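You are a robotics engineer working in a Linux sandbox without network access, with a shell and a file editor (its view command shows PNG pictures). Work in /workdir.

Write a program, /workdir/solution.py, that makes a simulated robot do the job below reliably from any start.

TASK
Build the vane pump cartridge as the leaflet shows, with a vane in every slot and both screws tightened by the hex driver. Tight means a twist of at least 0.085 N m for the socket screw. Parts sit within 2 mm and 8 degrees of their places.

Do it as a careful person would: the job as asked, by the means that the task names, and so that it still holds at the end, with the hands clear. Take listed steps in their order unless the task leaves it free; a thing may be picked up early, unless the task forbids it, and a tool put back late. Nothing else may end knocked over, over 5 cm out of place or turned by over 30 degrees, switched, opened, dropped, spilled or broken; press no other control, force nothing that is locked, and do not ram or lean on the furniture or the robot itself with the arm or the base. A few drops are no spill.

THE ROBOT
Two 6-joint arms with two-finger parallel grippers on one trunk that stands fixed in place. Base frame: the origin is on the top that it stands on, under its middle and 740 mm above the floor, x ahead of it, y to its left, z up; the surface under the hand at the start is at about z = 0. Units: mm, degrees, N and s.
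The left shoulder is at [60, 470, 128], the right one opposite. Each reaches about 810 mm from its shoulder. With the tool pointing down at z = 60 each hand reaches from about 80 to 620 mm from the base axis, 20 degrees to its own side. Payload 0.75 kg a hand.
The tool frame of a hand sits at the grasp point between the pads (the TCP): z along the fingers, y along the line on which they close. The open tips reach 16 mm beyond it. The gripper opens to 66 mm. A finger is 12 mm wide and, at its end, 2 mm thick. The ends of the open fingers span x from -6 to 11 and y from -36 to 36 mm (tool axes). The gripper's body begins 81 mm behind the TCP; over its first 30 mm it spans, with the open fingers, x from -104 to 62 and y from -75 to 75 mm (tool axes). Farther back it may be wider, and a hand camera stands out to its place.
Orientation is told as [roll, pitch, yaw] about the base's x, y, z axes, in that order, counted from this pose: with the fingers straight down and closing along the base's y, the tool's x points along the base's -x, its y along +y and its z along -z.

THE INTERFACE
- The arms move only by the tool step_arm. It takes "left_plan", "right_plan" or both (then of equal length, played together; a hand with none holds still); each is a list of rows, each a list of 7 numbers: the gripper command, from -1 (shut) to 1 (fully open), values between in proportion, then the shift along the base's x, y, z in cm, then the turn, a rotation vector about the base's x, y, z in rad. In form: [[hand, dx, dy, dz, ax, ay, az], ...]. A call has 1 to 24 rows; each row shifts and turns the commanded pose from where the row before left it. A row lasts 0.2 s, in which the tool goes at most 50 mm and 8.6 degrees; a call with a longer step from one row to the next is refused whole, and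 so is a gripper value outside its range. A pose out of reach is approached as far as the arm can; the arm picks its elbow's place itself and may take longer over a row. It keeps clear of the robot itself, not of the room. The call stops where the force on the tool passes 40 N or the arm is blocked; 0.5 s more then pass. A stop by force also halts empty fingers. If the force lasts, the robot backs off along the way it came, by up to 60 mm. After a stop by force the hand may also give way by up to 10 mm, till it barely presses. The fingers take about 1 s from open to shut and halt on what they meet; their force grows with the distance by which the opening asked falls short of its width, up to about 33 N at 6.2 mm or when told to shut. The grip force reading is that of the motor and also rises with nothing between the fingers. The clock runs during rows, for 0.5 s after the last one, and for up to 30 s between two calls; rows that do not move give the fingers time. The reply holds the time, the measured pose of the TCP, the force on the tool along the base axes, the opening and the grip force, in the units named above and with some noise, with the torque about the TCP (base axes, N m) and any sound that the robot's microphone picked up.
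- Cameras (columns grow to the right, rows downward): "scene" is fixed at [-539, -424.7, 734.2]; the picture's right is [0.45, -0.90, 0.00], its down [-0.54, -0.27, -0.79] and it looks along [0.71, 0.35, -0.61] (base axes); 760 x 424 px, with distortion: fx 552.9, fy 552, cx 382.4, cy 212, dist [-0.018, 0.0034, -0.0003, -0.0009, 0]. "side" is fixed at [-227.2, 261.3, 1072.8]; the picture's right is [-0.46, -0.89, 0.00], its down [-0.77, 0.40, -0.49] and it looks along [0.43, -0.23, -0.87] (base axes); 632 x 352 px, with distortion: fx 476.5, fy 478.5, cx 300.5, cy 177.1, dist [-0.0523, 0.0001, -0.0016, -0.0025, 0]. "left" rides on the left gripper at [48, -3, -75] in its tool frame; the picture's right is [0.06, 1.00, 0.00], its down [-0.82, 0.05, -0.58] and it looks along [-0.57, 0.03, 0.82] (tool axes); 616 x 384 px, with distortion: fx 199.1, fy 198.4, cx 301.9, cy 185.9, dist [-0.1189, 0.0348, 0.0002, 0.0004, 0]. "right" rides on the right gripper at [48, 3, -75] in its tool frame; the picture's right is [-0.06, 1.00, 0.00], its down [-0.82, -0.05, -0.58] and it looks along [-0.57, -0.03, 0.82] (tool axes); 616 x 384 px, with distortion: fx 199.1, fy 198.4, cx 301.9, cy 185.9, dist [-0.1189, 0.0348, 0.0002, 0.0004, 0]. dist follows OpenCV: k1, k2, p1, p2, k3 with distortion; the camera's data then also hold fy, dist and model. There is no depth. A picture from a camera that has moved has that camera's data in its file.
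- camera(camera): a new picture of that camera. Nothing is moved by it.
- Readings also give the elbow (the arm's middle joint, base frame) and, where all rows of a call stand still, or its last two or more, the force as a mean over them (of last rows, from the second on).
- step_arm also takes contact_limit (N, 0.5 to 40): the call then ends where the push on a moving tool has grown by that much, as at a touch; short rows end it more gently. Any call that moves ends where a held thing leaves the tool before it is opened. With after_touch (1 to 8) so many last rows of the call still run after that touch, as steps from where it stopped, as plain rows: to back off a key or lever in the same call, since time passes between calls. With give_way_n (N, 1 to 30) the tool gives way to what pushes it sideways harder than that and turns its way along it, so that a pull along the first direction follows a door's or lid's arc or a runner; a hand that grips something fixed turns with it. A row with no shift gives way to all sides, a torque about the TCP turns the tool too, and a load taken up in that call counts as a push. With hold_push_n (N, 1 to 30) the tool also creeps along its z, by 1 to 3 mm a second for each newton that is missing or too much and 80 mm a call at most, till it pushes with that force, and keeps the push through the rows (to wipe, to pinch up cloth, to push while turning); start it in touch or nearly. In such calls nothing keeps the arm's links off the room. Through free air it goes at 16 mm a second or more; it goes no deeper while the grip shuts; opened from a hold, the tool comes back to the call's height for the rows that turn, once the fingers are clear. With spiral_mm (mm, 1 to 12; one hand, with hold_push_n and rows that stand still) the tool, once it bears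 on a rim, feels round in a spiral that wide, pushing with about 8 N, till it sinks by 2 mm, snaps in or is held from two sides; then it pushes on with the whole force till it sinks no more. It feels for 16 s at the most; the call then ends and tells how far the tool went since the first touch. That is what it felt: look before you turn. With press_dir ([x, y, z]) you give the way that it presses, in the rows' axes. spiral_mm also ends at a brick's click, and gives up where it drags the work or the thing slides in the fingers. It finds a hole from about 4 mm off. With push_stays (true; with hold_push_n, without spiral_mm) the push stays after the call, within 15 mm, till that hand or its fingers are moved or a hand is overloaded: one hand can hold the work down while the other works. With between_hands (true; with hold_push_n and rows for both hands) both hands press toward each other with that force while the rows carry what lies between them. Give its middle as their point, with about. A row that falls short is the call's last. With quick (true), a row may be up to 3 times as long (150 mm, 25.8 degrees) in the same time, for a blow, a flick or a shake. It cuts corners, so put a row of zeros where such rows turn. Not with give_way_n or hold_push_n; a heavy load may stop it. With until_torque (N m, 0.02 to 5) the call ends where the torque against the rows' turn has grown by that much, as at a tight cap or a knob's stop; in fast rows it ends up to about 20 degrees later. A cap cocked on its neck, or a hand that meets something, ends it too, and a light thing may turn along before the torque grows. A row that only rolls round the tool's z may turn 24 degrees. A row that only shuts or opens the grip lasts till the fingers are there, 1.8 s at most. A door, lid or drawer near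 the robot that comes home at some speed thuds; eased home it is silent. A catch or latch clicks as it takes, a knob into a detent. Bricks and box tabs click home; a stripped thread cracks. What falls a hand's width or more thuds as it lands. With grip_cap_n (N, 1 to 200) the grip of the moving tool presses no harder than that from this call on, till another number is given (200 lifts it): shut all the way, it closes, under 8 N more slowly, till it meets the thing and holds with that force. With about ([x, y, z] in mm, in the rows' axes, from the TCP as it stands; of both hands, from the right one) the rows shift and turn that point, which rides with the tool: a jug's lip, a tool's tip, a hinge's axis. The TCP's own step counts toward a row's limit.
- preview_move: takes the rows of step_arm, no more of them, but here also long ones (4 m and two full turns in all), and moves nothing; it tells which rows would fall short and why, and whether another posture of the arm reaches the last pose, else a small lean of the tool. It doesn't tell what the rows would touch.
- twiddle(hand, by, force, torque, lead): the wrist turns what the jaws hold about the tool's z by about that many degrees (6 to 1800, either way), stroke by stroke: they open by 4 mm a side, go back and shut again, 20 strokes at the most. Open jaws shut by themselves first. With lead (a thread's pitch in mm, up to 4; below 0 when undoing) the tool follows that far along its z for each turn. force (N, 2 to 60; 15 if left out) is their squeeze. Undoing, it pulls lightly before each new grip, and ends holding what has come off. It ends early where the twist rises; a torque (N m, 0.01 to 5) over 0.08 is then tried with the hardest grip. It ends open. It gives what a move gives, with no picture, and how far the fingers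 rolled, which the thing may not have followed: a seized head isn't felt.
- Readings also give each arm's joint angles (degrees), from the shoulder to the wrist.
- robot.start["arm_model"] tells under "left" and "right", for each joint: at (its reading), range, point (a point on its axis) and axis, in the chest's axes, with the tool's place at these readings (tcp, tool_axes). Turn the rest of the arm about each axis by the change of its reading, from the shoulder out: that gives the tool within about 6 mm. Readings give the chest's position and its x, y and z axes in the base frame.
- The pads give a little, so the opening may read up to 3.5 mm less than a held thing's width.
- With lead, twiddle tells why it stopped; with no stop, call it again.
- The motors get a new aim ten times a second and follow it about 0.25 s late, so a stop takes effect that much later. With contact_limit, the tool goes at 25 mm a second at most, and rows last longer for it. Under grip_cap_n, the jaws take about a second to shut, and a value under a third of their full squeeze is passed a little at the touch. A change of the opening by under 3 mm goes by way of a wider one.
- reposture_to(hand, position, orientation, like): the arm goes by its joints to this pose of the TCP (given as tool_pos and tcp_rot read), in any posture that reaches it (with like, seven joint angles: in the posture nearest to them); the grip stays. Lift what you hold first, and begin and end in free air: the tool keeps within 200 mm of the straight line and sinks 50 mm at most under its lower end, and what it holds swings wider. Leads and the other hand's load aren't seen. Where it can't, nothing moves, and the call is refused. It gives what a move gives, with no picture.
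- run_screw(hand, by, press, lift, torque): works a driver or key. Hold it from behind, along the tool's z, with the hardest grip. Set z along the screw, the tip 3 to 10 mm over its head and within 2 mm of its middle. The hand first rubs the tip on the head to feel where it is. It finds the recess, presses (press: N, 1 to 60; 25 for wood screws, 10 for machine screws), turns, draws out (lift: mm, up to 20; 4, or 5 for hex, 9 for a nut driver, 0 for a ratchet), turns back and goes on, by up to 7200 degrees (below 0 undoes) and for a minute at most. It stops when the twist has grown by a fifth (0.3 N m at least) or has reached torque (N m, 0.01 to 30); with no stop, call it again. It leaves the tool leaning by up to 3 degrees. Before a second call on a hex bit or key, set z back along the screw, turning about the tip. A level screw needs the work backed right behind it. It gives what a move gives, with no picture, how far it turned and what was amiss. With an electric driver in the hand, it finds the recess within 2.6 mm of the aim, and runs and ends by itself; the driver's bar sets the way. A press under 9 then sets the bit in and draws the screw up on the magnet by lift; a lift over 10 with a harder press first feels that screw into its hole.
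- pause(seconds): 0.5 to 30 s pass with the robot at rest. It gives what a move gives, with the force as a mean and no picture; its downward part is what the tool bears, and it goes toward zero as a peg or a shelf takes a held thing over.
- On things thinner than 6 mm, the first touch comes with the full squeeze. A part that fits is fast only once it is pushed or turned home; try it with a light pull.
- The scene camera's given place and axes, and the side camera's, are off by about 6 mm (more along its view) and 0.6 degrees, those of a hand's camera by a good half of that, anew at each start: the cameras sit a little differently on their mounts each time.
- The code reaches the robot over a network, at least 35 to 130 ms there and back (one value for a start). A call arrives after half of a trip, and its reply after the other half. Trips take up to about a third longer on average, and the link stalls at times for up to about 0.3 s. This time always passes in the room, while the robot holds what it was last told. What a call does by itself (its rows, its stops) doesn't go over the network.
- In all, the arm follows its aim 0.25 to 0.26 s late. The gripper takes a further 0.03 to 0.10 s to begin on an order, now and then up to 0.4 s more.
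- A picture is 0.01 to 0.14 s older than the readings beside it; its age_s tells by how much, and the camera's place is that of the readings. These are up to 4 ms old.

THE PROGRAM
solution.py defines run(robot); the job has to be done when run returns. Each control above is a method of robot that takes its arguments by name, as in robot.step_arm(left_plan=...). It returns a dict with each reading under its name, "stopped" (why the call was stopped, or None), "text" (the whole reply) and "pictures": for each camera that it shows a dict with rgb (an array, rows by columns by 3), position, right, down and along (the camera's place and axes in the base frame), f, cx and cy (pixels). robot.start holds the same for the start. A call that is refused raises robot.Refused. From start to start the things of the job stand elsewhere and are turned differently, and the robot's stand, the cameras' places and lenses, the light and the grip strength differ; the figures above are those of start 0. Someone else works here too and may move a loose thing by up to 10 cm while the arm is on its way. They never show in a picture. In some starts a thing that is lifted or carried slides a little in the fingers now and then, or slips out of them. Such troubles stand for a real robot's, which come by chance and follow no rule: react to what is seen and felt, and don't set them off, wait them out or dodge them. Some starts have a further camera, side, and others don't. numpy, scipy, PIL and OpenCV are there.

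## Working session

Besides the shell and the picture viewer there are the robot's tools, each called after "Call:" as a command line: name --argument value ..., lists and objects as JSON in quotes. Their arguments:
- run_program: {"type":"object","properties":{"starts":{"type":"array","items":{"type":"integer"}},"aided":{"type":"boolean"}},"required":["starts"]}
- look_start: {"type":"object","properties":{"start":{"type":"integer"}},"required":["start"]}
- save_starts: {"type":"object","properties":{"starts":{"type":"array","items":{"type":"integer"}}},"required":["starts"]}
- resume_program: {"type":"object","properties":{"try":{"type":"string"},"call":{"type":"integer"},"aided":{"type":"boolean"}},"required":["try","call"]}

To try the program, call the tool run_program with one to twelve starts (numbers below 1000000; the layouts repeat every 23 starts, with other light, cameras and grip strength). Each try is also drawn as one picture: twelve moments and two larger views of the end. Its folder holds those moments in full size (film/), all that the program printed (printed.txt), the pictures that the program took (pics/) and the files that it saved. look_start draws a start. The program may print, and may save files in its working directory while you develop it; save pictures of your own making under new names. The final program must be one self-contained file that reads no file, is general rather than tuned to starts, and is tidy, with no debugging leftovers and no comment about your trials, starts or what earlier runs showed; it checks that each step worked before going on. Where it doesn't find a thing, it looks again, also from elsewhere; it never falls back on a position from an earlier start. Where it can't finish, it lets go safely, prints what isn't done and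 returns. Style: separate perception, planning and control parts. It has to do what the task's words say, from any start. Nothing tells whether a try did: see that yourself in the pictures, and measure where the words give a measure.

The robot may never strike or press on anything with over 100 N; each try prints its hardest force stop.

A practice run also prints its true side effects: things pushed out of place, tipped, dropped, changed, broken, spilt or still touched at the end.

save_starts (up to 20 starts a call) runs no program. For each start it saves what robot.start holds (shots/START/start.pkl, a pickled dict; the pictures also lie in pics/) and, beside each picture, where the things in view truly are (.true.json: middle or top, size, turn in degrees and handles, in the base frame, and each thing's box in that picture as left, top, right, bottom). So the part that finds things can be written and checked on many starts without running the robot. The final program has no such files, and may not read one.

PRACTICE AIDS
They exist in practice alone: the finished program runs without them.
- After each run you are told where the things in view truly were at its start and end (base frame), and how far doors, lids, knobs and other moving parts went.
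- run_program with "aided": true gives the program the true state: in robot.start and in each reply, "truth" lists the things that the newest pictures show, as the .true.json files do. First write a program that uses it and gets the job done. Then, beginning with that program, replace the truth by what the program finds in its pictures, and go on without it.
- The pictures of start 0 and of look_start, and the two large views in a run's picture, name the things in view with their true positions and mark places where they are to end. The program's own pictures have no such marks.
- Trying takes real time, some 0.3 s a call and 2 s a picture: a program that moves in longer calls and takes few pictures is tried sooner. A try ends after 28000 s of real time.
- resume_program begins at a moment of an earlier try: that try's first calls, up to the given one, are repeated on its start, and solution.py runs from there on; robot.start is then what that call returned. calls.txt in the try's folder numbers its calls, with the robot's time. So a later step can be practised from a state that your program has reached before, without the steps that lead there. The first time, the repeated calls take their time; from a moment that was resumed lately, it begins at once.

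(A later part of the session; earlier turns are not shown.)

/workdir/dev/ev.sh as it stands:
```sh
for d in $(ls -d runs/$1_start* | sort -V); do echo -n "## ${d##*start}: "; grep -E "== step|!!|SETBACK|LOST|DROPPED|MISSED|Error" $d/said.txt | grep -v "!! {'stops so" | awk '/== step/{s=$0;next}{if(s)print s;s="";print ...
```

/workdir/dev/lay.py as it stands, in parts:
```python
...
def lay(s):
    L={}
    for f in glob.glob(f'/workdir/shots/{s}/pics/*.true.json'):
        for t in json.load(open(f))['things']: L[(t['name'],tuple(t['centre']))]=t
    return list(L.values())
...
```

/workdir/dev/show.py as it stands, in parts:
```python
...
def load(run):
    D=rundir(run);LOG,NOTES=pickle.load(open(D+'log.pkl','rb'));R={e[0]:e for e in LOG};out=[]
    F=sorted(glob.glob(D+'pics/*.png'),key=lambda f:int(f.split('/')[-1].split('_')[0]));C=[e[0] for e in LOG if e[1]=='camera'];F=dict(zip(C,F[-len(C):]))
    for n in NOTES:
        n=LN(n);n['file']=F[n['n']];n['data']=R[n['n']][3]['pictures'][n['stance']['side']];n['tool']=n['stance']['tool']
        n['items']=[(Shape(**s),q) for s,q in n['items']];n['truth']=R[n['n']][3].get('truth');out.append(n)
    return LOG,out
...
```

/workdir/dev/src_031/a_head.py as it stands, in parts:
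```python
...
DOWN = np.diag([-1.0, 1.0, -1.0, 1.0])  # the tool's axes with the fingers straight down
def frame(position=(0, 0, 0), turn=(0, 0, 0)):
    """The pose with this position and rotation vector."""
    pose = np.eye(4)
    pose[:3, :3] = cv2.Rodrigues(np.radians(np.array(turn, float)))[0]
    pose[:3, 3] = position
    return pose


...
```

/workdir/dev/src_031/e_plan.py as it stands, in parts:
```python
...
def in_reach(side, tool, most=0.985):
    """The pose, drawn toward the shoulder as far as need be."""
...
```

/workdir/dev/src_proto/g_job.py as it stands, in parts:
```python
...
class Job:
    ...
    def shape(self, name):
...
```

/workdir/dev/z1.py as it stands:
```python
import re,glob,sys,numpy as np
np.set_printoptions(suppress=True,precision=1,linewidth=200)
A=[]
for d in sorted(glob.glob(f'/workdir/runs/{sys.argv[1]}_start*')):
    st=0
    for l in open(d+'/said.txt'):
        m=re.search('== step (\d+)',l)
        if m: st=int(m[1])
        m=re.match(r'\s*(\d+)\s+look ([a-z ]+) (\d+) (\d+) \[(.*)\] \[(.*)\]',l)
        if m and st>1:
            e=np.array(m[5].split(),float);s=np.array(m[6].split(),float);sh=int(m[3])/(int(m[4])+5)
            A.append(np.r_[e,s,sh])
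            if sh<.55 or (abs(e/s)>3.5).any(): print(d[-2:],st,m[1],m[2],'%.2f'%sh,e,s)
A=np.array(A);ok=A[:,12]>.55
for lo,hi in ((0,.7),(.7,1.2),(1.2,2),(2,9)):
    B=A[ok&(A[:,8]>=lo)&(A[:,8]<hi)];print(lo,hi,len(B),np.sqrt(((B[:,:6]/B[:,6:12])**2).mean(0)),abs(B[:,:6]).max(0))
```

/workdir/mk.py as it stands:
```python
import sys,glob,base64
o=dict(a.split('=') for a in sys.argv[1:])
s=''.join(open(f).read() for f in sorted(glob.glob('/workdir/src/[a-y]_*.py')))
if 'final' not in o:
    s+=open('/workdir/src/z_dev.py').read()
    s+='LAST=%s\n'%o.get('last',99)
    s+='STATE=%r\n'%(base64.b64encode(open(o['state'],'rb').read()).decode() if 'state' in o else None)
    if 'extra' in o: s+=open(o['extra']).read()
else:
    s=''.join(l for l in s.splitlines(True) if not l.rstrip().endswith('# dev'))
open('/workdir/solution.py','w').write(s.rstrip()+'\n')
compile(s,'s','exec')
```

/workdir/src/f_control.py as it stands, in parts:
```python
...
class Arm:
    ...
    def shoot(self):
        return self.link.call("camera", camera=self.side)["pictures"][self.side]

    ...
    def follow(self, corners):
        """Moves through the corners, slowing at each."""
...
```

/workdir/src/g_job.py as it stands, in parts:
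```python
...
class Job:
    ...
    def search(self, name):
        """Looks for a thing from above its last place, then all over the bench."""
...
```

Call:
run_program --starts '[24,28,29,30,31,32,33,40,37,41,23,25]' --aided true

```text
start 24: the program ran to its end; ended at 1282 s after 869 calls; force stops 0; side effects: none; picture: runs/032_start24/film.png
truly, at the start (base frame, mm): port plate middle [176.0, 24.0, 16.0], turned -167.0 degrees; cam ring middle [224.0, -116.0, 10.0], turned 35.0 degrees; slotted rotor middle [250.0, -302.0, 10.0], turned -20.0 degrees; top plate middle [-3.0, -184.0, 12.0], turned 131.0 degrees; vane middle [162.0, 167.0, 14.0], turned 150.0 degrees; vane middle [179.0, 197.0, 14.0], turned 150.0 degrees; vane middle [196.0, 226.0, 14.0], turned 150.0 degrees; vane middle [213.0, 256.0, 14.0], turned 150.0 degrees; vane middle [230.0, 285.0, 14.0], turned 150.0 degrees; vane middle [126.0, 188.0, 14.0], turned 150.0 degrees; vane middle [143.0, 218.0, 14.0], turned 150.0 degrees; vane middle [160.0, 247.0, 14.0], turned 150.0 degrees; vane middle [177.0, 277.0, 14.0], turned 150.0 degrees; vane middle [194.0, 306.0, 14.0], turned 150.0 degrees; locating pin middle [28.0, 150.0, 24.0], turned 93.0 degrees; locating pin middle [26.0, 188.0, 24.0], turned 93.0 degrees
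truly, at the end (base frame, mm): port plate middle [177.0, 22.0, 16.0], turned -168.0 degrees; cam ring middle [177.0, 21.0, 24.0], turned 12.0 degrees; slotted rotor middle [177.0, 22.0, 24.0], turned -31.0 degrees; top plate middle [177.0, 22.0, 46.0], turned -167.0 degrees; locating pin middle [159.0, -7.0, 24.0], turned -54.0 degrees; locating pin middle [195.0, 50.0, 24.0], turned -116.0 degrees; socket screw middle [200.0, -3.0, 29.0], turned 74.0 degrees; socket screw middle [154.0, 47.0, 29.0], turned 102.0 degrees; hex driver middle [19.0, 320.0, 71.0], turned 93.0 degrees; vane block middle [178.0, 240.0, 5.0], turned 60.0 degrees; screw block middle [23.0, 236.0, 17.0], turned 93.0 degrees
done 869 1281.9
real 1805 cpu 74

start 28: the program ran to its end; ended at 1308 s after 903 calls; force stops 0; side effects: none; picture: runs/032_start28/film.png
truly, at the start (base frame, mm): port plate middle [210.0, -118.0, 16.0], turned -84.0 degrees; cam ring middle [12.0, 118.0, 10.0], turned -31.0 degrees; slotted rotor middle [202.0, -2.0, 10.0], turned -125.0 degrees; top plate middle [207.0, 102.0, 12.0], turned 72.0 degrees; vane middle [39.0, -153.0, 14.0], turned 4.0 degrees; vane middle [42.0, -187.0, 14.0], turned 4.0 degrees; vane middle [44.0, -221.0, 14.0], turned 4.0 degrees; vane middle [47.0, -254.0, 14.0], turned 4.0 degrees; vane middle [49.0, -288.0, 14.0], turned 4.0 degrees; vane middle [81.0, -150.0, 14.0], turned 4.0 degrees; vane middle [84.0, -184.0, 14.0], turned 4.0 degrees; vane middle [86.0, -217.0, 14.0], turned 4.0 degrees; vane middle [89.0, -251.0, 14.0], turned 4.0 degrees; vane middle [91.0, -285.0, 14.0], turned 4.0 degrees; locating pin middle [260.0, -227.0, 24.0], turned -109.0 degrees; locating pin middle [248.0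, -262.0, 24.0], turned -109.0 degrees
truly, at the end (base frame, mm): port plate middle [140.0, -65.0, 16.0], turned -132.0 degrees; cam ring middle [140.0, -65.0, 24.0], turned 48.0 degrees; slotted rotor middle [140.0, -65.0, 24.0], turned -132.0 degrees; top plate middle [140.0, -65.0, 46.0], turned -133.0 degrees; locating pin middle [141.0, -99.0, 24.0], turned 125.0 degrees; locating pin middle [138.0, -31.0, 24.0], turned 25.0 degrees; socket screw middle [173.0, -72.0, 29.0], turned -173.0 degrees; socket screw middle [106.0, -58.0, 29.0], turned -96.0 degrees; hex driver middle [202.0, -387.0, 71.0], turned 11.0 degrees; screw block middle [231.0, -307.0, 17.0], turned -110.0 degrees; vane block middle [72.0, -216.0, 5.0], turned -85.0 degrees; leaflet middle [444.0, -127.0, 133.0], turned -96.0 degrees; lid middle [550.0, -550.0, 153.0], turned -85.0 degrees; penetrating oil can middle [550.0, -550.0, 81.0], turned -85.0 degrees
done 903 1307.5
real 1901 cpu 86

start 29: the program ran to its end; ended at 1502 s after 1044 calls; force stops 0; side effects: none; picture: runs/032_start29/film.png
truly, at the start (base frame, mm): port plate middle [215.0, -20.0, 16.0], turned -52.0 degrees; cam ring middle [35.0, 131.0, 10.0], turned 38.0 degrees; slotted rotor middle [179.0, 178.0, 10.0], turned -90.0 degrees; top plate middle [153.0, 327.0, 12.0], turned -25.0 degrees; vane middle [55.0, -150.0, 14.0], turned 11.0 degrees; vane middle [75.0, -250.0, 14.0], turned 11.0 degrees; vane middle [81.0, -284.0, 14.0], turned 11.0 degrees; vane middle [96.0, -142.0, 14.0], turned 11.0 degrees; vane middle [102.0, -175.0, 14.0], turned 11.0 degrees; vane middle [109.0, -209.0, 14.0], turned 11.0 degrees; vane middle [116.0, -242.0, 14.0], turned 11.0 degrees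; vane middle [122.0, -275.0, 14.0], turned 11.0 degrees; locating pin middle [188.0, -174.0, 24.0], turned -64.0 degrees; locating pin middle [205.0, -208.0, 24.0], turned -64.0 degrees; socket screw middle [221.0, -242.0, 25.0], turned -64.0 degrees; socket screw middle [238.0, -277.0, 25.0], turned -64.0 degrees
truly, at the end (base frame, mm): port plate middle [215.0, -21.0, 16.0], turned -140.0 degrees; cam ring middle [215.0, -22.0, 24.0], turned 39.0 degrees; slotted rotor middle [215.0, -21.0, 24.0], turned -34.0 degrees; top plate middle [216.0, -22.0, 46.0], turned 39.0 degrees; locating pin middle [219.0, 12.0, 24.0], turned -20.0 degrees; locating pin middle [212.0, -55.0, 24.0], turned 160.0 degrees; socket screw middle [183.0, -10.0, 29.0], turned -22.0 degrees; socket screw middle [247.0, -33.0, 29.0], turned -49.0 degrees; hex driver middle [261.0, -329.0, 71.0], turned 26.0 degrees; screw block middle [224.0, -252.0, 17.0], turned -64.0 degrees; vane block middle [92.0, -208.0, 5.0], turned -78.0 degrees; lid middle [550.0, -450.0, 153.0], turned -85.0 degrees; penetrating oil can middle [550.0, -450.0, 81.0], turned -85.0 degrees
done 1044 1501.4
real 2109 cpu 88

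start 30: the program ran to its end; ended at 1542 s after 1010 calls; force stops 0; side effects: none; picture: runs/032_start30/film.png
truly, at the start (base frame, mm): port plate middle [139.0, 10.0, 16.0], turned -98.0 degrees; cam ring middle [-13.0, 269.0, 10.0], turned 130.0 degrees; slotted rotor middle [188.0, 347.0, 10.0], turned -176.0 degrees; top plate middle [126.0, 154.0, 12.0], turned -109.0 degrees; vane middle [55.0, -152.0, 14.0], turned 20.0 degrees; vane middle [66.0, -184.0, 14.0], turned 20.0 degrees; vane middle [77.0, -216.0, 14.0], turned 20.0 degrees; vane middle [89.0, -248.0, 14.0], turned 20.0 degrees; vane middle [100.0, -280.0, 14.0], turned 20.0 degrees; vane middle [94.0, -138.0, 14.0], turned 20.0 degrees; vane middle [106.0, -170.0, 14.0], turned 20.0 degrees; vane middle [117.0, -202.0, 14.0], turned 20.0 degrees; vane middle [128.0, -234.0, 14.0], turned 20.0 degrees; vane middle [140.0, -266.0, 14.0], turned 20.0 degrees; locating pin middle [278.0, -82.0, 24.0], turned -105.0 degrees; locating pin middle [268.0, -118.0, 24.0], turned -105.0 degrees
truly, at the end (base frame, mm): port plate middle [140.0, 10.0, 16.0], turned -99.0 degrees; cam ring middle [140.0, 10.0, 24.0], turned 81.0 degrees; slotted rotor middle [140.0, 10.0, 24.0], turned -170.0 degrees; top plate middle [140.0, 9.0, 46.0], turned -99.0 degrees; locating pin middle [120.0, 37.0, 24.0], turned 160.0 degrees; locating pin middle [160.0, -18.0, 24.0], turned 82.0 degrees; socket screw middle [108.0, -2.0, 29.0], turned -142.0 degrees; socket screw middle [172.0, 22.0, 29.0], turned -9.0 degrees; hex driver middle [233.0, -247.0, 71.0], turned -45.0 degrees; lid middle [550.0, -450.0, 153.0], turned -85.0 degrees; penetrating oil can middle [550.0, -450.0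, 81.0], turned -85.0 degrees; screw block middle [256.0, -165.0, 17.0], turned -105.0 degrees; vane block middle [98.0, -218.0, 5.0], turned -70.0 degrees
done 1010 1542.0
real 2120 cpu 83

start 31: the program ran to its end; ended at 1496 s after 956 calls; force stops 0; side effects: none; picture: runs/032_start31/film.png
truly, at the start (base frame, mm): port plate middle [177.0, -11.0, 16.0], turned -153.0 degrees; cam ring middle [85.0, 239.0, 10.0], turned 137.0 degrees; slotted rotor middle [18.0, 103.0, 10.0], turned -123.0 degrees; top plate middle [323.0, 213.0, 12.0], turned -174.0 degrees; vane middle [45.0, -112.0, 14.0], turned -2.0 degrees; vane middle [44.0, -146.0, 14.0], turned -2.0 degrees; vane middle [43.0, -180.0, 14.0], turned -2.0 degrees; vane middle [42.0, -214.0, 14.0], turned -2.0 degrees; vane middle [41.0, -248.0, 14.0], turned -2.0 degrees; vane middle [87.0, -113.0, 14.0], turned -2.0 degrees; vane middle [86.0, -147.0, 14.0], turned -2.0 degrees; vane middle [85.0, -181.0, 14.0], turned -2.0 degrees; vane middle [84.0, -215.0, 14.0], turned -2.0 degrees; vane middle [83.0, -249.0, 14.0], turned -2.0 degrees; locating pin middle [217.0, -207.0, 24.0], turned -106.0 degrees; locating pin middle [207.0, -244.0, 24.0], turned -106.0 degrees
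truly, at the end (base frame, mm): port plate middle [177.0, -11.0, 16.0], turned -155.0 degrees; cam ring middle [177.0, -11.0, 24.0], turned -155.0 degrees; slotted rotor middle [176.0, -11.0, 24.0], turned -118.0 degrees; top plate middle [177.0, -12.0, 46.0], turned -156.0 degrees; vane middle [193.0, -3.0, 24.0], turned 26.0 degrees; vane middle [174.0, 7.0, 24.0], turned 97.0 degrees; vane middle [179.0, -29.0, 24.0], turned -82.0 degrees; vane middle [189.0, -24.0, 24.0], turned -47.0 degrees; vane middle [196.0, -15.0, 24.0], turned -10.0 degrees; vane middle [185.0, 6.0, 24.0], turned 62.0 degrees; vane middle [163.0, 2.0, 24.0], turned -46.0 degrees; vane middle [158.0, -8.0, 24.0], turned -10.0 degrees; vane middle [159.0, -19.0, 24.0], turned 26.0 degrees; vane middle [168.0, -28.0, 24.0], turned 62.0 degrees; locating pin middle [188.0, 21.0, 24.0], turned -113.0 degrees; locating pin middle [165.0, -43.0, 24.0], turned 46.0 degrees
done 956 1495.8
real 2145 cpu 90

start 32: the program ran to its end; ended at 1492 s after 1024 calls; force stops 0; side effects: none; picture: runs/032_start32/film.png
truly, at the start (base frame, mm): port plate middle [188.0, 38.0, 16.0], turned -110.0 degrees; cam ring middle [67.0, 154.0, 10.0], turned 100.0 degrees; slotted rotor middle [53.0, 299.0, 10.0], turned 133.0 degrees; top plate middle [251.0, 213.0, 12.0], turned -175.0 degrees; vane middle [68.0, -146.0, 14.0], turned 3.0 degrees; vane middle [69.0, -180.0, 14.0], turned 3.0 degrees; vane middle [71.0, -214.0, 14.0], turned 3.0 degrees; vane middle [106.0, -76.0, 14.0], turned 3.0 degrees; vane middle [108.0, -110.0, 14.0], turned 3.0 degrees; vane middle [109.0, -144.0, 14.0], turned 3.0 degrees; vane middle [111.0, -178.0, 14.0], turned 3.0 degrees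; vane middle [113.0, -212.0, 14.0], turned 3.0 degrees; locating pin middle [229.0, -73.0, 24.0], turned -79.0 degrees; locating pin middle [237.0, -111.0, 24.0], turned -79.0 degrees; socket screw middle [244.0, -148.0, 25.0], turned -79.0 degrees; socket screw middle [252.0, -185.0, 25.0], turned -79.0 degrees
truly, at the end (base frame, mm): port plate middle [184.0, 8.0, 16.0], turned -136.0 degrees; cam ring middle [184.0, 8.0, 24.0], turned 43.0 degrees; slotted rotor middle [184.0, 8.0, 24.0], turned 78.0 degrees; top plate middle [184.0, 7.0, 46.0], turned -137.0 degrees; locating pin middle [185.0, 42.0, 24.0], turned -13.0 degrees; locating pin middle [183.0, -26.0, 24.0], turned 126.0 degrees; socket screw middle [152.0, 18.0, 29.0], turned -36.0 degrees; socket screw middle [217.0, -2.0, 29.0], turned -33.0 degrees; hex driver middle [263.0, -240.0, 71.0], turned -20.0 degrees; lid middle [550.0, -450.0, 153.0], turned -85.0 degrees; penetrating oil can middle [550.0, -450.0, 81.0], turned -85.0 degrees; screw block middle [246.0, -157.0, 17.0], turned -79.0 degrees; vane block middle [89.0, -153.0, 5.0], turned -87.0 degrees
done 1024 1492.3
real 2094 cpu 88

start 33: the program ran to its end; ended at 1429 s after 988 calls; force stops 0; side effects: none; picture: runs/032_start33/film.png
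truly, at the start (base frame, mm): port plate middle [115.0, 34.0, 16.0], turned 6.0 degrees; cam ring middle [108.0, 177.0, 10.0], turned -120.0 degrees; slotted rotor middle [54.0, 319.0, 10.0], turned -17.0 degrees; top plate middle [248.0, 144.0, 12.0], turned 164.0 degrees; vane middle [52.0, -127.0, 14.0], turned 24.0 degrees; vane middle [80.0, -189.0, 14.0], turned 24.0 degrees; vane middle [93.0, -220.0, 14.0], turned 24.0 degrees; vane middle [107.0, -251.0, 14.0], turned 24.0 degrees; vane middle [90.0, -110.0, 14.0], turned 24.0 degrees; vane middle [104.0, -141.0, 14.0], turned 24.0 degrees; vane middle [118.0, -172.0, 14.0], turned 24.0 degrees; vane middle [132.0, -203.0, 14.0], turned 24.0 degrees; vane middle [146.0, -234.0, 14.0], turned 24.0 degrees; locating pin middle [226.0, -68.0, 24.0], turned -86.0 degrees; locating pin middle [229.0, -105.0, 24.0], turned -86.0 degrees; socket screw middle [232.0, -143.0, 25.0], turned -86.0 degrees
truly, at the end (base frame, mm): port plate middle [119.0, 21.0, 16.0], turned 54.0 degrees; cam ring middle [119.0, 21.0, 24.0], turned -126.0 degrees; slotted rotor middle [118.0, 21.0, 24.0], turned 124.0 degrees; top plate middle [119.0, 21.0, 46.0], turned -126.0 degrees; locating pin middle [113.0, 55.0, 24.0], turned -3.0 degrees; locating pin middle [124.0, -12.0, 24.0], turned 132.0 degrees; socket screw middle [85.0, 25.0, 29.0], turned -125.0 degrees; socket screw middle [152.0, 18.0, 29.0], turned -25.0 degrees; hex driver middle [238.0, -239.0, 71.0], turned 5.0 degrees; lid middle [550.0, -500.0, 153.0], turned -85.0 degrees; penetrating oil can middle [550.0, -500.0, 81.0], turned -85.0 degrees; screw block middle [231.0, -154.0, 17.0], turned -86.0 degrees; vane block middle [99.0, -192.0, 5.0],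 turned -66.0 degrees
done 988 1428.9
real 2012 cpu 82

start 40: the program ran to its end; ended at 1530 s after 1038 calls; force stops 0; side effects: none; picture: runs/032_start40/film.png
truly, at the start (base frame, mm): port plate middle [196.0, -6.0, 16.0], turned -15.0 degrees; cam ring middle [-4.0, 121.0, 10.0], turned 86.0 degrees; slotted rotor middle [66.0, 276.0, 10.0], turned -112.0 degrees; top plate middle [245.0, 208.0, 12.0], turned -38.0 degrees; vane middle [39.0, -118.0, 14.0], turned -19.0 degrees; vane middle [27.0, -150.0, 14.0], turned -19.0 degrees; vane middle [16.0, -182.0, 14.0], turned -19.0 degrees; vane middle [5.0, -214.0, 14.0], turned -19.0 degrees; vane middle [-7.0, -246.0, 14.0], turned -19.0 degrees; vane middle [78.0, -132.0, 14.0], turned -19.0 degrees; vane middle [67.0, -164.0, 14.0], turned -19.0 degrees; vane middle [56.0, -196.0, 14.0], turned -19.0 degrees; vane middle [44.0, -228.0, 14.0], turned -19.0 degrees; vane middle [33.0, -260.0, 14.0], turned -19.0 degrees; locating pin middle [204.0, -162.0, 24.0], turned -64.0 degrees; locating pin middle [220.0, -196.0, 24.0], turned -64.0 degrees
truly, at the end (base frame, mm): port plate middle [203.0, -8.0, 16.0], turned 42.0 degrees; cam ring middle [203.0, -8.0, 24.0], turned 42.0 degrees; slotted rotor middle [203.0, -8.0, 24.0], turned -99.0 degrees; top plate middle [203.0, -8.0, 46.0], turned -138.0 degrees; locating pin middle [205.0, 26.0, 24.0], turned -96.0 degrees; locating pin middle [201.0, -42.0, 24.0], turned 160.0 degrees; socket screw middle [171.0, 2.0, 29.0], turned -19.0 degrees; socket screw middle [235.0, -19.0, 29.0], turned -32.0 degrees; hex driver middle [278.0, -314.0, 71.0], turned 26.0 degrees; screw block middle [241.0, -239.0, 17.0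], turned -65.0 degrees; vane block middle [35.0, -196.0, 5.0], turned -109.0 degrees; lid middle [550.0, -450.0, 153.0], turned -85.0 degrees; penetrating oil can middle [550.0, -450.0, 81.0], turned -85.0 degrees; leaflet middle [430.0, 116.0, 133.0], turned -91.0 degrees
done 1038 1529.6
real 2091 cpu 81

start 37: the program ran to its end; ended at 1748 s after 1172 calls; force stops 0; side effects: none; picture: runs/032_start37/film.png
truly, at the start (base frame, mm): port plate middle [161.0, 99.0, 16.0], turned 1.0 degrees; cam ring middle [104.0, 216.0, 10.0], turned 9.0 degrees; slotted rotor middle [-19.0, 158.0, 10.0], turned 110.0 degrees; top plate middle [287.0, 322.0, 12.0], turned -118.0 degrees; vane middle [122.0, -185.0, 14.0], turned -27.0 degrees; vane middle [107.0, -215.0, 14.0], turned -27.0 degrees; vane middle [91.0, -246.0, 14.0], turned -27.0 degrees; locating pin middle [207.0, 0.0, 24.0], turned -64.0 degrees; locating pin middle [223.0, -34.0, 24.0], turned -64.0 degrees; socket screw middle [240.0, -68.0, 25.0], turned -64.0 degrees; socket screw middle [257.0, -102.0, 25.0], turned -64.0 degrees; lid middle [550.0, -450.0, 153.0], turned -85.0 degrees; penetrating oil can middle [550.0, -450.0, 81.0], turned -85.0 degrees; hex driver middle [281.0, -153.0, 71.0], turned -64.0 degrees; torch middle [770.0, 510.0, 22.0], turned 115.0 degrees; oil can middle [550.0, 870.0, 93.0], turned -95.0 degrees
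truly, at the end (base frame, mm): port plate middle [134.0, 29.0, 16.0], turned 51.0 degrees; cam ring middle [134.0, 29.0, 24.0], turned 51.0 degrees; slotted rotor middle [134.0, 29.0, 24.0], turned 123.0 degrees; top plate middle [134.0, 29.0, 46.0], turned -129.0 degrees; locating pin middle [131.0, 63.0, 24.0], turned 31.0 degrees; locating pin middle [138.0, -5.0, 24.0], turned 135.0 degrees; lid middle [550.0, -450.0, 153.0], turned -85.0 degrees; hex driver middle [280.0, -154.0, 71.0], turned -4.0 degrees; penetrating oil can middle [550.0, -450.0, 81.0], turned -85.0 degrees; vane block middle [73.0, -236.0, 5.0], turned -116.0 degrees; screw block middle [243.0, -77.0, 17.0], turned -64.0 degrees
done 1172 1747.8
real 2300 cpu 92

start 41: the program ran to its end; ended at 1461 s after 1005 calls; force stops 0; side effects: none; picture: runs/032_start41/film.png
truly, at the start (base frame, mm): port plate middle [174.0, -6.0, 16.0], turned 18.0 degrees; cam ring middle [180.0, -177.0, 10.0], turned 118.0 degrees; slotted rotor middle [222.0, -354.0, 10.0], turned -95.0 degrees; top plate middle [-44.0, -315.0, 12.0], turned 141.0 degrees; vane middle [241.0, 130.0, 14.0], turned 161.0 degrees; vane middle [252.0, 162.0, 14.0], turned 161.0 degrees; vane middle [264.0, 194.0, 14.0], turned 161.0 degrees; vane middle [275.0, 226.0, 14.0], turned 161.0 degrees; vane middle [286.0, 259.0, 14.0], turned 161.0 degrees; vane middle [202.0, 144.0, 14.0], turned 161.0 degrees; vane middle [213.0, 176.0, 14.0], turned 161.0 degrees; vane middle [224.0, 208.0, 14.0], turned 161.0 degrees; vane middle [235.0, 240.0, 14.0], turned 161.0 degrees; vane middle [246.0, 272.0, 14.0], turned 161.0 degrees; locating pin middle [29.0, 94.0, 24.0], turned 94.0 degrees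; locating pin middle [27.0, 132.0, 24.0], turned 94.0 degrees
truly, at the end (base frame, mm): port plate middle [176.0, -8.0, 16.0], turned 76.0 degrees; cam ring middle [176.0, -8.0, 24.0], turned 76.0 degrees; slotted rotor middle [176.0, -8.0, 24.0], turned -104.0 degrees; top plate middle [176.0, -8.0, 46.0], turned 75.0 degrees; vane middle [191.0, -17.0, 24.0], turned 148.0 degrees; vane middle [161.0, -20.0, 24.0], turned -140.0 degrees; vane middle [157.0, -9.0, 24.0], turned -176.0 degrees; vane middle [160.0, 2.0, 24.0], turned 148.0 degrees; vane middle [181.0, 13.0, 24.0], turned -104.0 degrees; vane middle [171.0, -27.0, 24.0], turned -105.0 degrees; vane middle [183.0, -24.0, 24.0], turned 110.0 degrees; vane middle [194.0, -6.0, 24.0], turned -175.0 degrees; vane middle [190.0, 4.0, 24.0], turned -140.0 degrees; vane middle [169.0, 10.0, 24.0], turned 113.0 degrees; locating pin middle [159.0, 21.0, 24.0], turned 138.0 degrees; locating pin middle [193.0, -37.0, 24.0], turned 8.0 degrees
done 1005 1460.5
real 2157 cpu 89

start 23: the program ran to its end; ended at 1774 s after 1193 calls; force stops 0; side effects: none; picture: runs/032_start23/film.png
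truly, at the start (base frame, mm): port plate middle [130.0, 37.0, 16.0], turned -100.0 degrees; cam ring middle [246.0, -66.0, 10.0], turned -98.0 degrees; slotted rotor middle [79.0, 187.0, 10.0], turned -2.0 degrees; top plate middle [181.0, 172.0, 12.0], turned -164.0 degrees; vane middle [86.0, -96.0, 14.0], turned -35.0 degrees; vane middle [67.0, -124.0, 14.0], turned -35.0 degrees; vane middle [47.0, -151.0, 14.0], turned -35.0 degrees; vane middle [27.0, -179.0, 14.0], turned -35.0 degrees; vane middle [8.0, -207.0, 14.0], turned -35.0 degrees; vane middle [120.0, -120.0, 14.0], turned -35.0 degrees; vane middle [101.0, -148.0, 14.0], turned -35.0 degrees; vane middle [81.0, -176.0, 14.0], turned -35.0 degrees; vane middle [62.0, -203.0, 14.0], turned -35.0 degrees; vane middle [42.0, -231.0, 14.0], turned -35.0 degrees; locating pin middle [213.0, -179.0, 24.0], turned -87.0 degrees; locating pin middle [215.0, -217.0, 24.0], turned -87.0 degrees
truly, at the end (base frame, mm): port plate middle [128.0, 27.0, 16.0], turned -128.0 degrees; cam ring middle [128.0, 28.0, 24.0], turned 52.0 degrees; slotted rotor middle [128.0, 28.0, 24.0], turned -22.0 degrees; top plate middle [129.0, 27.0, 46.0], turned -127.0 degrees; locating pin middle [124.0, 61.0, 24.0], turned 1.0 degrees; locating pin middle [133.0, -6.0, 24.0], turned 131.0 degrees; socket screw middle [95.0, 32.0, 29.0], turned 173.0 degrees; socket screw middle [162.0, 23.0, 29.0], turned -24.0 degrees; hex driver middle [219.0, -350.0, 71.0], turned 3.0 degrees; screw block middle [215.0, -266.0, 17.0], turned -87.0 degrees; vane block middle [62.0, -175.0, 5.0], turned -125.0 degrees; lid middle [550.0, -500.0, 153.0], turned -85.0 degrees; penetrating oil can middle [550.0, -500.0, 81.0], turned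 -85.0 degrees; leaflet middle [463.0, 1.0, 133.0], turned -98.0 degrees
done 1193 1773.6
real 2372 cpu 84

start 25: the program ran to its end; ended at 1563 s after 1017 calls; force stops 0; side effects: none; picture: runs/032_start25/film.png
truly, at the start (base frame, mm): port plate middle [257.0, 170.0, 16.0], turned 148.0 degrees; cam ring middle [252.0, 19.0, 10.0], turned -116.0 degrees; slotted rotor middle [25.0, 221.0, 10.0], turned -138.0 degrees; top plate middle [179.0, 336.0, 12.0], turned -100.0 degrees; vane middle [45.0, -189.0, 14.0], turned 9.0 degrees; vane middle [51.0, -223.0, 14.0], turned 9.0 degrees; vane middle [56.0, -257.0, 14.0], turned 9.0 degrees; vane middle [61.0, -290.0, 14.0], turned 9.0 degrees; vane middle [67.0, -324.0, 14.0], turned 9.0 degrees; vane middle [87.0, -183.0, 14.0], turned 9.0 degrees; vane middle [92.0, -216.0, 14.0], turned 9.0 degrees; vane middle [98.0, -250.0, 14.0], turned 9.0 degrees; vane middle [103.0, -284.0, 14.0], turned 9.0 degrees; vane middle [108.0, -317.0, 14.0], turned 9.0 degrees; locating pin middle [287.0, -133.0, 24.0], turned -119.0 degrees; locating pin middle [269.0, -166.0, 24.0], turned -119.0 degrees
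truly, at the end (base frame, mm): port plate middle [147.0, 15.0, 16.0], turned -129.0 degrees; cam ring middle [147.0, 15.0, 24.0], turned -129.0 degrees; slotted rotor middle [147.0, 15.0, 24.0], turned -128.0 degrees; top plate middle [147.0, 15.0, 46.0], turned -129.0 degrees; locating pin middle [151.0, -19.0, 24.0], turned -32.0 degrees; locating pin middle [143.0, 49.0, 24.0], turned -131.0 degrees; socket screw middle [181.0, 10.0, 29.0], turned -172.0 degrees; socket screw middle [113.0, 20.0, 29.0], turned 112.0 degrees; hex driver middle [204.0, -284.0, 71.0], turned -59.0 degrees; screw block middle [245.0, -210.0, 17.0], turned -119.0 degrees; vane block middle [74.0, -250.0, 5.0], turned -87.0 degrees; lid middle [550.0, -550.0, 153.0], turned -85.0 degrees; penetrating oil can middle [550.0, -550.0, 81.0], turned -85.0 degrees
done 1017 1563.1
real 2196 cpu 93
```

```bash
cd /workdir; bash dev/ev.sh 032; python3 dev/z1.py 032 2>/dev/null; cat > dev/t1.py <<'E'
import re,glob,sys
for d in sorted(glob.glob(f'/workdir/runs/{sys.argv[1]}_start*')):
    o=[];L=open(d+'/said.txt').read().splitlines()
    for i,l in enumerate(L):
        if 'TIGHTEN' in l: o.append('\n   |'+' '.join(l.split()[2:5])+':')
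        m=re.search(r'STROKE (\S+) .* lag (\[\[.*\]\]) ',l)
        if m:
            lag,tq=eval(m[2]);r=[x for x in L[i+1:i+4] if 'reached' in x]
            r=re.search(r'reached (\S+)',r[0])[1] if r else '?'
            o.append(r+('*%d/%.2f'%(float(m[1]),tq[-1]) if lag[-1]>=1.1 else ''))
    print(d.split('start')[1],' '.join(o))
E
python3 dev/t1.py 032
```

```text
## 23:  [14 vane ] 425 MISSED vane True 438 MISSED vane True
## 24: 
## 25:  [5 rotor ] 118 LOST rotor
## 28:  [5 rotor ] 110 LOST rotor
## 29:  [12 vane ] 336 MISSED vane True 344 MISSED vane True [17 top plate ] 460 LOST top plate
## 30:  [3 pin ] 43 SETBACK the fingers missed the pin
## 31:  [15 vane ] 358 MISSED vane True [17 top plate ] 403 LOST top plate [21 tighten screw ] 704 SETBACK regrip
## 32:  [10 vane ] 260 MISSED vane True [11 vane ] 295 MISSED vane True [12 vane ] 333 MISSED vane True
## 33: 
## 37:  [5 rotor ] 120 LOST rotor [12 vane ] 362 MISSED vane True 377 MISSED vane True 395 MISSED vane False 406 MISSED vane True [21 tighten screw ] 920 SETBACK regrip
## 40:  [21 tighten screw ] 837 SETBACK regrip
## 41:  [3 pin ] 61 OOR 63 OOR 66 SETBACK the fingers missed the pin
23 15 469 port plate 0.46 [ 1.7 -1.2  0.1 -0.2 -0.4  0. ] [1.6 1.7 0.8 0.3 0.3 0.8]
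25 5 116 rotor 0.01 [-1.1 -2.3  0.4 -0.2  0.1 -0. ] [2.2 3.5 1.6 0.6 0.4 0.9]
25 5 118 rotor 0.00 [0. 0. 0. 0. 0. 0.] [2.3 3.4 1.5 0.6 0.4 0.9]
28 5 108 rotor 0.11 [11.3 -9.5  6.7 -2.  -1.4 -0.7] [2.6 3.1 2.5 0.8 0.7 0.9]
28 5 110 rotor 0.08 [12.3 -4.6  5.7 -1.2 -1.4 -0. ] [2.8 3.2 2.5 0.8 0.7 0.9]
29 17 458 top plate 0.80 [-1.3 -3.   2.3  1.8 -3.5 74.4] [2.  2.3 1.1 0.5 0.4 0.9]
29 17 460 top plate 0.77 [-0.8 -2.8  2.1  0.4 -3.1 74.8] [2.  2.2 1.  0.5 0.4 0.9]
31 17 401 top plate 0.03 [ 1.3 -0.2 -0.3 -0.  -0.1 -0.6] [2.2 2.2 1.6 0.5 0.5 0.9]
31 17 403 top plate 0.04 [ 1.3  0.1 -0.  -0.  -0.2 -0.2] [2.2 2.3 1.5 0.5 0.5 0.8]
37 3 68 port plate 0.86 [-9.6  0.2  9.2 -0.9  0.1  0. ] [3.3 2.9 1.9 0.5 0.5 1.1]
37 4 98 port plate 0.91 [-2.3 -0.1  6.3  0.8  2.2 -0.5] [2.6 3.  1.9 0.6 0.6 0.8]
37 5 118 rotor 0.01 [-0.5  0.8 -0.2  0.1  0.  -0. ] [2.2 2.9 1.5 0.6 0.4 0.9]
37 5 120 rotor 0.01 [-0.3  0.9 -0.2  0.1  0.  -0. ] [2.2 2.9 1.5 0.5 0.4 0.9]
37 15 489 port plate 0.48 [-0.5  0.7  0.4  0.4  0.5  0.3] [1.6 1.8 0.9 0.4 0.3 0.8]
41 7 186 port plate 0.80 [-22.5  -5.7  -3.1  -0.8   1.   -0.5] [6.4 3.3 1.4 0.5 0.4 1.2]
41 18 459 port plate 0.82 [-21.7  -4.5  -3.1   0.1  -0.    0.2] [6.  2.8 0.9 0.4 0.4 1.1]
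0 0.7 519 [0.5 0.5 0.6 0.6 0.7 0.3] [4.4 5.5 0.8 0.9 0.7 5.2]
0.7 1.2 576 [0.5 0.4 0.6 0.6 0.9 5.1] [21.7  6.4  3.2  1.8  3.5 74.8]
1.2 2 164 [0.7 0.6 0.9 0.7 0.7 0.4] [22.5  7.8  9.2  1.   2.2  1.8]
2 9 73 [1.  0.7 0.6 0.5 0.8 0.5] [21.4 16.7  4.7  1.1  1.5  2.2]
23 
   |0 195 315: 52.9 47.7 52.3 51.2 50.9 49.5 48.8*2137/0.17 56.0 49.7*2494/0.27 
   |1 30 165: 56.8 54.1 57.3 53.1 52.5 52.3 51.5 51.6 50.5 51.4 49.1 50.8 49.3 50.1 49.1*2370/0.16 51.6*2384/0.27
24 
   |0 210 270: 54.1 53.0 52.9 51.5 54.9 50.7 50.0 50.0*2064/0.29 50.0*2120/0.25 
   |1 240 300: 52.8 52.5 51.8 50.3 50.0 48.8 48.9*1854/0.26 48.3*1910/0.19
25 
   |0 210 165: 56.7 53.8 54.0 53.2 52.9 52.6 52.4 51.9 53.8 51.5 50.6 51.1 50.3*2134/0.24 50.6*2176/0.34 
   |1 15 315: 53.4 52.0 52.5 51.1 49.8 50.6 49.7*1922/0.23 50.0*1964/0.31
28 
   |0 210 165: 54.5 53.6 54.0 53.8 52.8 52.2 52.8 51.5 51.9 50.9 50.9 50.5 50.8*2096/0.17 50.8*2164/0.32 
   |1 15 315: 53.7 53.2 56.1 51.5 50.7 50.2 49.9*1924/0.34 49.7*2022/0.33
29 
   |0 195 315: 53.0 52.2 55.2 50.8 49.9 49.1 49.2*2014/0.27 49.6*2028/0.26 
   |1 30 150: 54.2 53.7 54.0 57.7 53.0 53.1 51.9 55.9 51.1 51.5 51.2 50.4 50.6 50.5 49.9*2204/0.30 50.1*2260/0.35
30 
   |0 165 315: 53.4 52.0 51.2 50.7 49.9 49.1 48.6*1938/0.24 49.0*1994/0.32 
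   |1 30 195: 54.1 53.1 53.1 52.1 51.5 51.0 50.9 50.6 50.0 50.5 50.2*1978/0.28 50.3*2006/0.24
31 
   |0 210 315: 52.7 50.3 49.7 49.2 48.7 47.2 48.9*1910/0.24 48.7*1938/0.26 
   |1 210 315: 52.0 56.0 
   |1 210 315: 50.7 55.1 47.0 48.8 49.2*2137/0.23 48.1 49.2*2486/0.26 49.8*2528/0.29
32 
   |0 195 315: 52.7 51.8 51.3 50.8 49.2 49.2 48.9*1946/0.22 49.5*2008/0.28 
   |1 30 150: 56.6 56.3 53.9 53.5 52.7 53.2 52.5 55.9 51.2 51.7 54.6 49.8 50.5 49.8 50.4*2162/0.21 50.1*2176/0.31
33 
   |0 195 315: 54.3 52.7 52.5 52.2 51.2 50.2 50.2*2044/0.20 50.1*2086/0.26 
   |1 30 165: 56.7 56.2 53.7 53.2 53.5 55.1 52.4 54.6 52.2 51.4 51.3 51.0 50.2 50.2 51.0*2378/0.22 50.2*2454/0.32
37 
   |0 195 315: 52.7 51.3 50.7 49.8 48.4 48.4 48.6*1986/0.26 49.3*2028/0.25 
   |1 30 165: 56.2 53.4 53.8 53.1 52.5 52.0 
   |1 30 165: 55.6 52.6 51.6 51.1 50.8 50.8 49.5 50.0*2271/0.24 50.2*2285/0.35
40 
   |0 195 315: 52.7 52.2 51.2 50.5 49.9 48.4 49.0*2014/0.25 49.5*2028/0.27 
   |1 30 165: 52.9 52.9 52.4 55.0 51.6 51.1 51.1 53.1 50.7 
   |1 30 165: 49.7 50.5 49.9 49.8 49.2*2299/0.23 49.1*2341/0.29
41 
   |0 210 165: 55.0 54.2 54.7 53.9 54.1 53.8 53.1 54.4 52.1 51.8 51.5 50.9 51.1 51.6*2233/0.16 53.9*2267/0.20 50.7*2301/0.21 51.1*2343/0.30 
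   |1 0 300: 55.0 53.4 52.3 51.7 50.6 50.8 50.2*1854/0.19 50.6*1910/0.24
```

```bash
cd /workdir && ls v | head -80; ls shots | head -30; ls -t dev | head -5; ls *.md *.txt 2>/dev/null
```

```text
a.png
b.png
m0.png
m1.png
m2.png
m3.png
0
1
10
11
12
13
14
15
16
17
18
19
2
20
21
22
3
4
5
6
7
8
9
t1.py
f9.py
src_031
z1.py
m5.py
```

View /workdir/runs/032_start23/film.png

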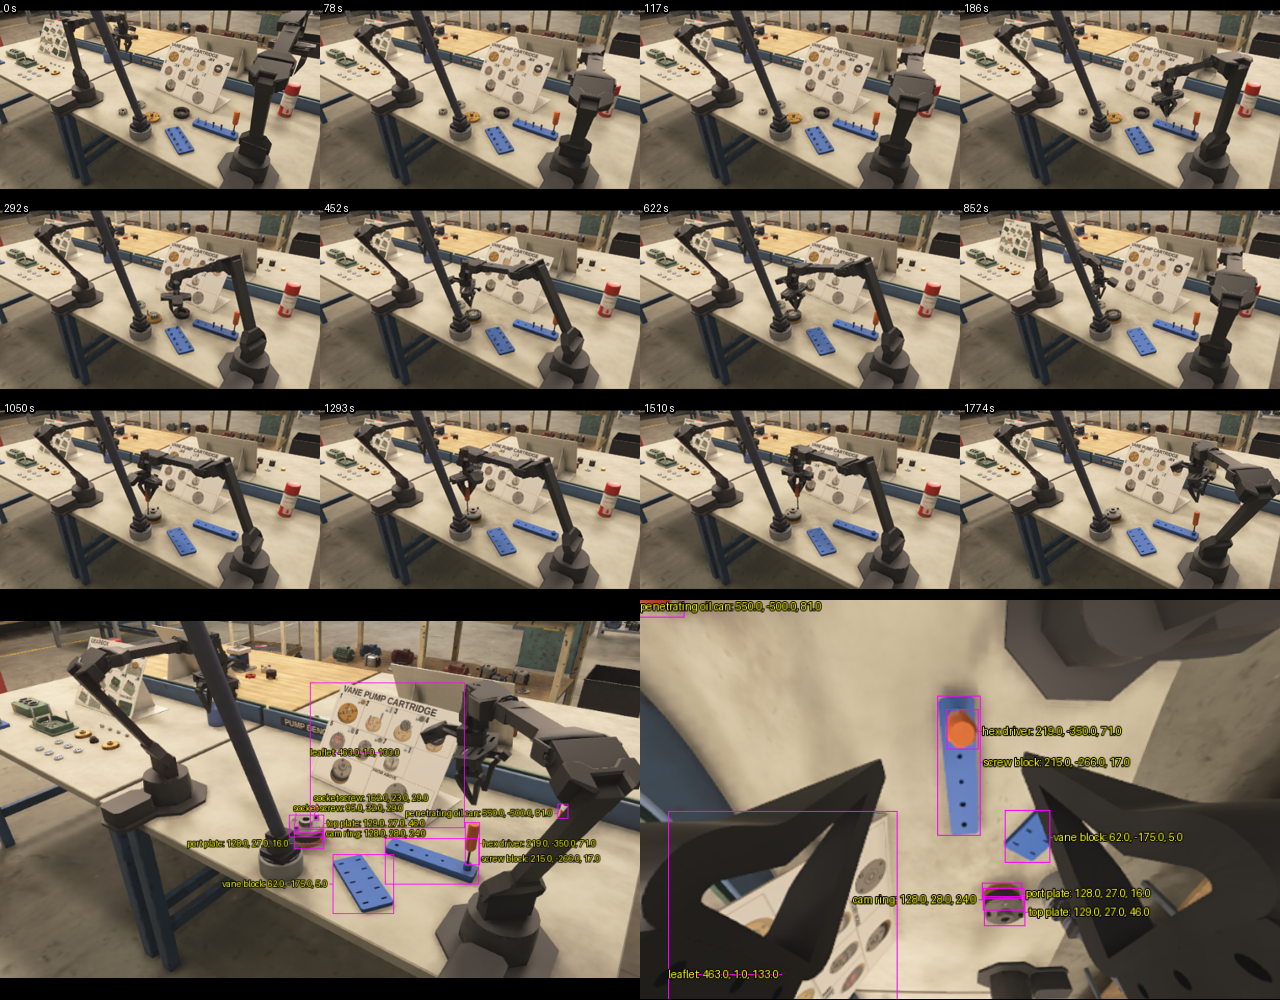

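```bash
cd /workdir && ls -d runs/00* ; ls runs/001*/pics | head -30; ls runs/002*/pics | head -20; python3 - <<'E'
import cv2,glob,numpy as np
fs=sorted(glob.glob('/workdir/runs/001*/pics/*.png'))[:12]+sorted(glob.glob('/workdir/runs/002*/pics/*.png'))[:12]
ims=[]
for f in fs:
    im=cv2.resize(cv2.imread(f),(308,192));cv2.putText(im,f.split('runs/')[1][:3]+f.split('/')[-1],(3,14),0,.5,(0,255,255));ims.append(im)
while len(ims)%5: ims.append(ims[0]*0)
cv2.imwrite('v/a.png',np.vstack([np.hstack(ims[i:i+5]) for i in range(0,len(ims),5)]))
E
```

```text
runs/003_start0
runs/004_start0
runs/005_start0
runs/005_start7
runs/006_start0
runs/007_start0
runs/008_start7
runs/009_start0ls: cannot access 'runs/001*/pics': No such file or directory
ls: cannot access 'runs/002*/pics': No such file or directory
Traceback (most recent call last):
  File "<stdin>", line 7, in <module>
ValueError: need at least one array to concatenate
```

View /workdir/v/a.png

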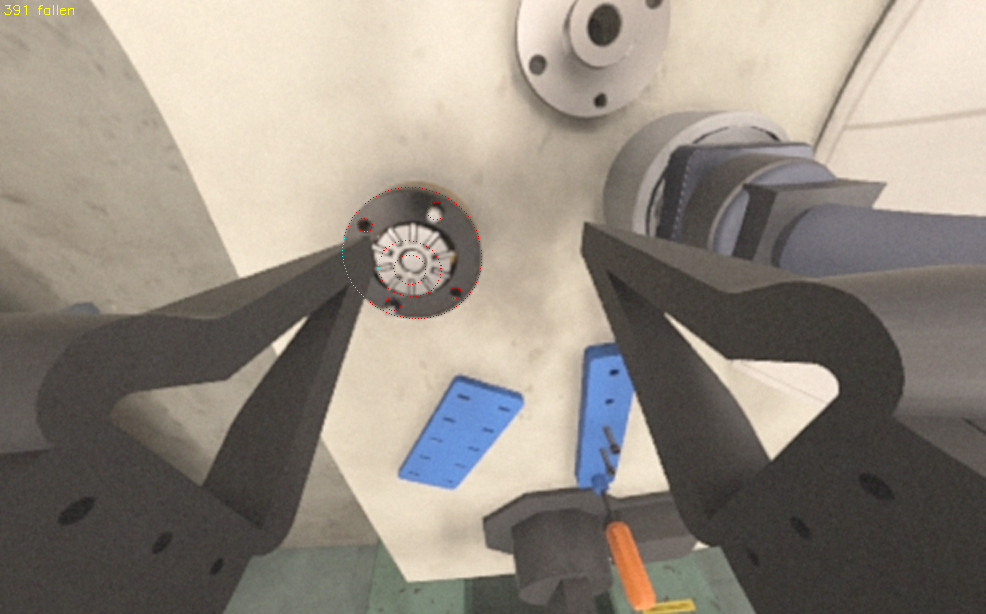

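```bash
cd /workdir && python3 - <<'E'
import cv2,glob,json,numpy as np
ims=[]
for s in range(23):
    for f in glob.glob(f'shots/{s}/pics/*scene.png'):
        T=json.load(open(f[:-4]+'.true.json'));T=T if isinstance(T,list) else T.get('things',T)
        for t in T:
            if t['name']=='leaflet':
                l,tp,r,b=map(int,t['box']);im=cv2.imread(f)[max(tp,0):b,max(l,0):r];ims.append((im.size,s,im))
ims.sort(key=lambda a:-a[0]);print([(s,i.shape[:2]) for _,s,i in ims])
o=[]
for _,s,i in ims[:6]:
    i=cv2.resize(i,(560,600),interpolation=cv2.INTER_CUBIC);cv2.putText(i,str(s),(3,20),0,.7,(0,0,255),2);o.append(i)
cv2.imwrite('v/a.png',np.vstack([np.hstack(o[:3]),np.hstack(o[3:])]))
E
```

```text
[(21, (165, 187))]Traceback (most recent call last):
  File "<stdin>", line 13, in <module>
    return _nx.concatenate(arrs, 1, dtype=dtype, casting=casting)
           ~~~~~~~~~~~~~~~^^^^^^^^^^^^^^^^^^^^^^^^^^^^^^^^^^^^^^^
ValueError: need at least one array to concatenate
```

View /workdir/v/a.png

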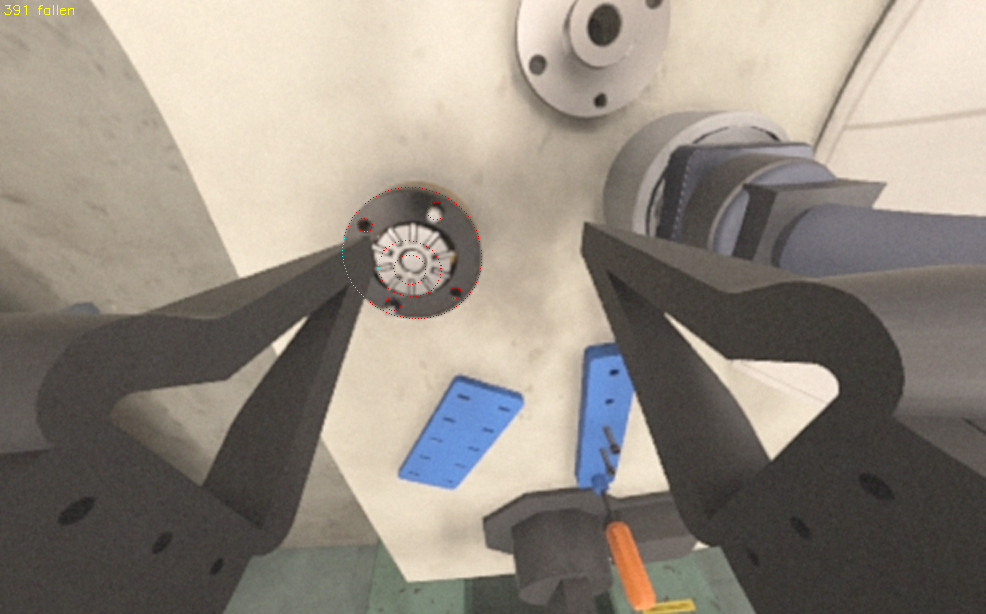

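```bash
cd /workdir && cat > dev/x12.py <<'E'
def EXTRA(job):
    arm = job.arms['right']
    for y, z in ((-60, 215), (20, 215), (-20, 160)):
        tool = frame(turn=(0, -38, 0)) @ DOWN
        tool = in_reach('right', frame((285, y, z) - (tool @ arm.mount)[:3, 3]) @ tool, .97)
        arm.follow([tool]); arm.shoot()
E
python3 mk.py last=1 extra=dev/x12.py
```

```text
(no output)
```

Call:
run_program --starts '[0]' --aided true

```text
start 0: the program ran to its end; ended at 26 s after 18 calls; force stops 0; side effects: none; picture: runs/033_start0/film.png
truly, at the start (base frame, mm): port plate middle [130.0, 37.0, 16.0], turned -100.0 degrees; cam ring middle [246.0, -66.0, 10.0], turned -98.0 degrees; slotted rotor middle [79.0, 187.0, 10.0], turned -2.0 degrees; top plate middle [181.0, 172.0, 12.0], turned -164.0 degrees; vane middle [86.0, -96.0, 14.0], turned -35.0 degrees; vane middle [67.0, -124.0, 14.0], turned -35.0 degrees; vane middle [47.0, -151.0, 14.0], turned -35.0 degrees; vane middle [27.0, -179.0, 14.0], turned -35.0 degrees; vane middle [8.0, -207.0, 14.0], turned -35.0 degrees; vane middle [120.0, -120.0, 14.0], turned -35.0 degrees; vane middle [101.0, -148.0, 14.0], turned -35.0 degrees; vane middle [81.0, -176.0, 14.0], turned -35.0 degrees; vane middle [62.0, -203.0, 14.0], turned -35.0 degrees; vane middle [42.0, -231.0, 14.0], turned -35.0 degrees; locating pin middle [213.0, -179.0, 24.0], turned -87.0 degrees; locating pin middle [215.0, -217.0, 24.0], turned -87.0 degrees
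truly, at the end (base frame, mm): port plate middle [130.0, 37.0, 16.0], turned -100.0 degrees; cam ring middle [246.0, -66.0, 10.0], turned -98.0 degrees; slotted rotor middle [79.0, 187.0, 10.0], turned -2.0 degrees; top plate middle [181.0, 172.0, 12.0], turned -164.0 degrees; vane middle [86.0, -96.0, 14.0], turned -35.0 degrees; vane middle [67.0, -124.0, 14.0], turned -35.0 degrees; vane middle [47.0, -151.0, 14.0], turned -35.0 degrees; vane middle [27.0, -179.0, 14.0], turned -35.0 degrees; vane middle [8.0, -207.0, 14.0], turned -35.0 degrees; vane middle [120.0, -120.0, 14.0], turned -35.0 degrees; vane middle [101.0, -148.0, 14.0], turned -35.0 degrees; vane middle [81.0, -176.0, 14.0], turned -35.0 degrees; vane middle [62.0, -203.0, 14.0], turned -35.0 degrees; vane middle [42.0, -231.0, 14.0], turned -35.0 degrees; locating pin middle [213.0, -179.0, 24.0], turned -87.0 degrees; locating pin middle [215.0, -217.0, 24.0], turned -87.0 degrees
done 12 15.7
real 17 cpu 1
```

```bash
cd /workdir && python3 - <<'E'
import cv2,glob,numpy as np
fs=sorted(glob.glob('runs/033_start0/pics/*.png'))[-3:]
cv2.imwrite('v/a.png',cv2.resize(cv2.imread(fs[1])[0:330,130:490],None,fx=3.6,fy=3.6,interpolation=cv2.INTER_CUBIC))
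E
```

```text
(no output)
```

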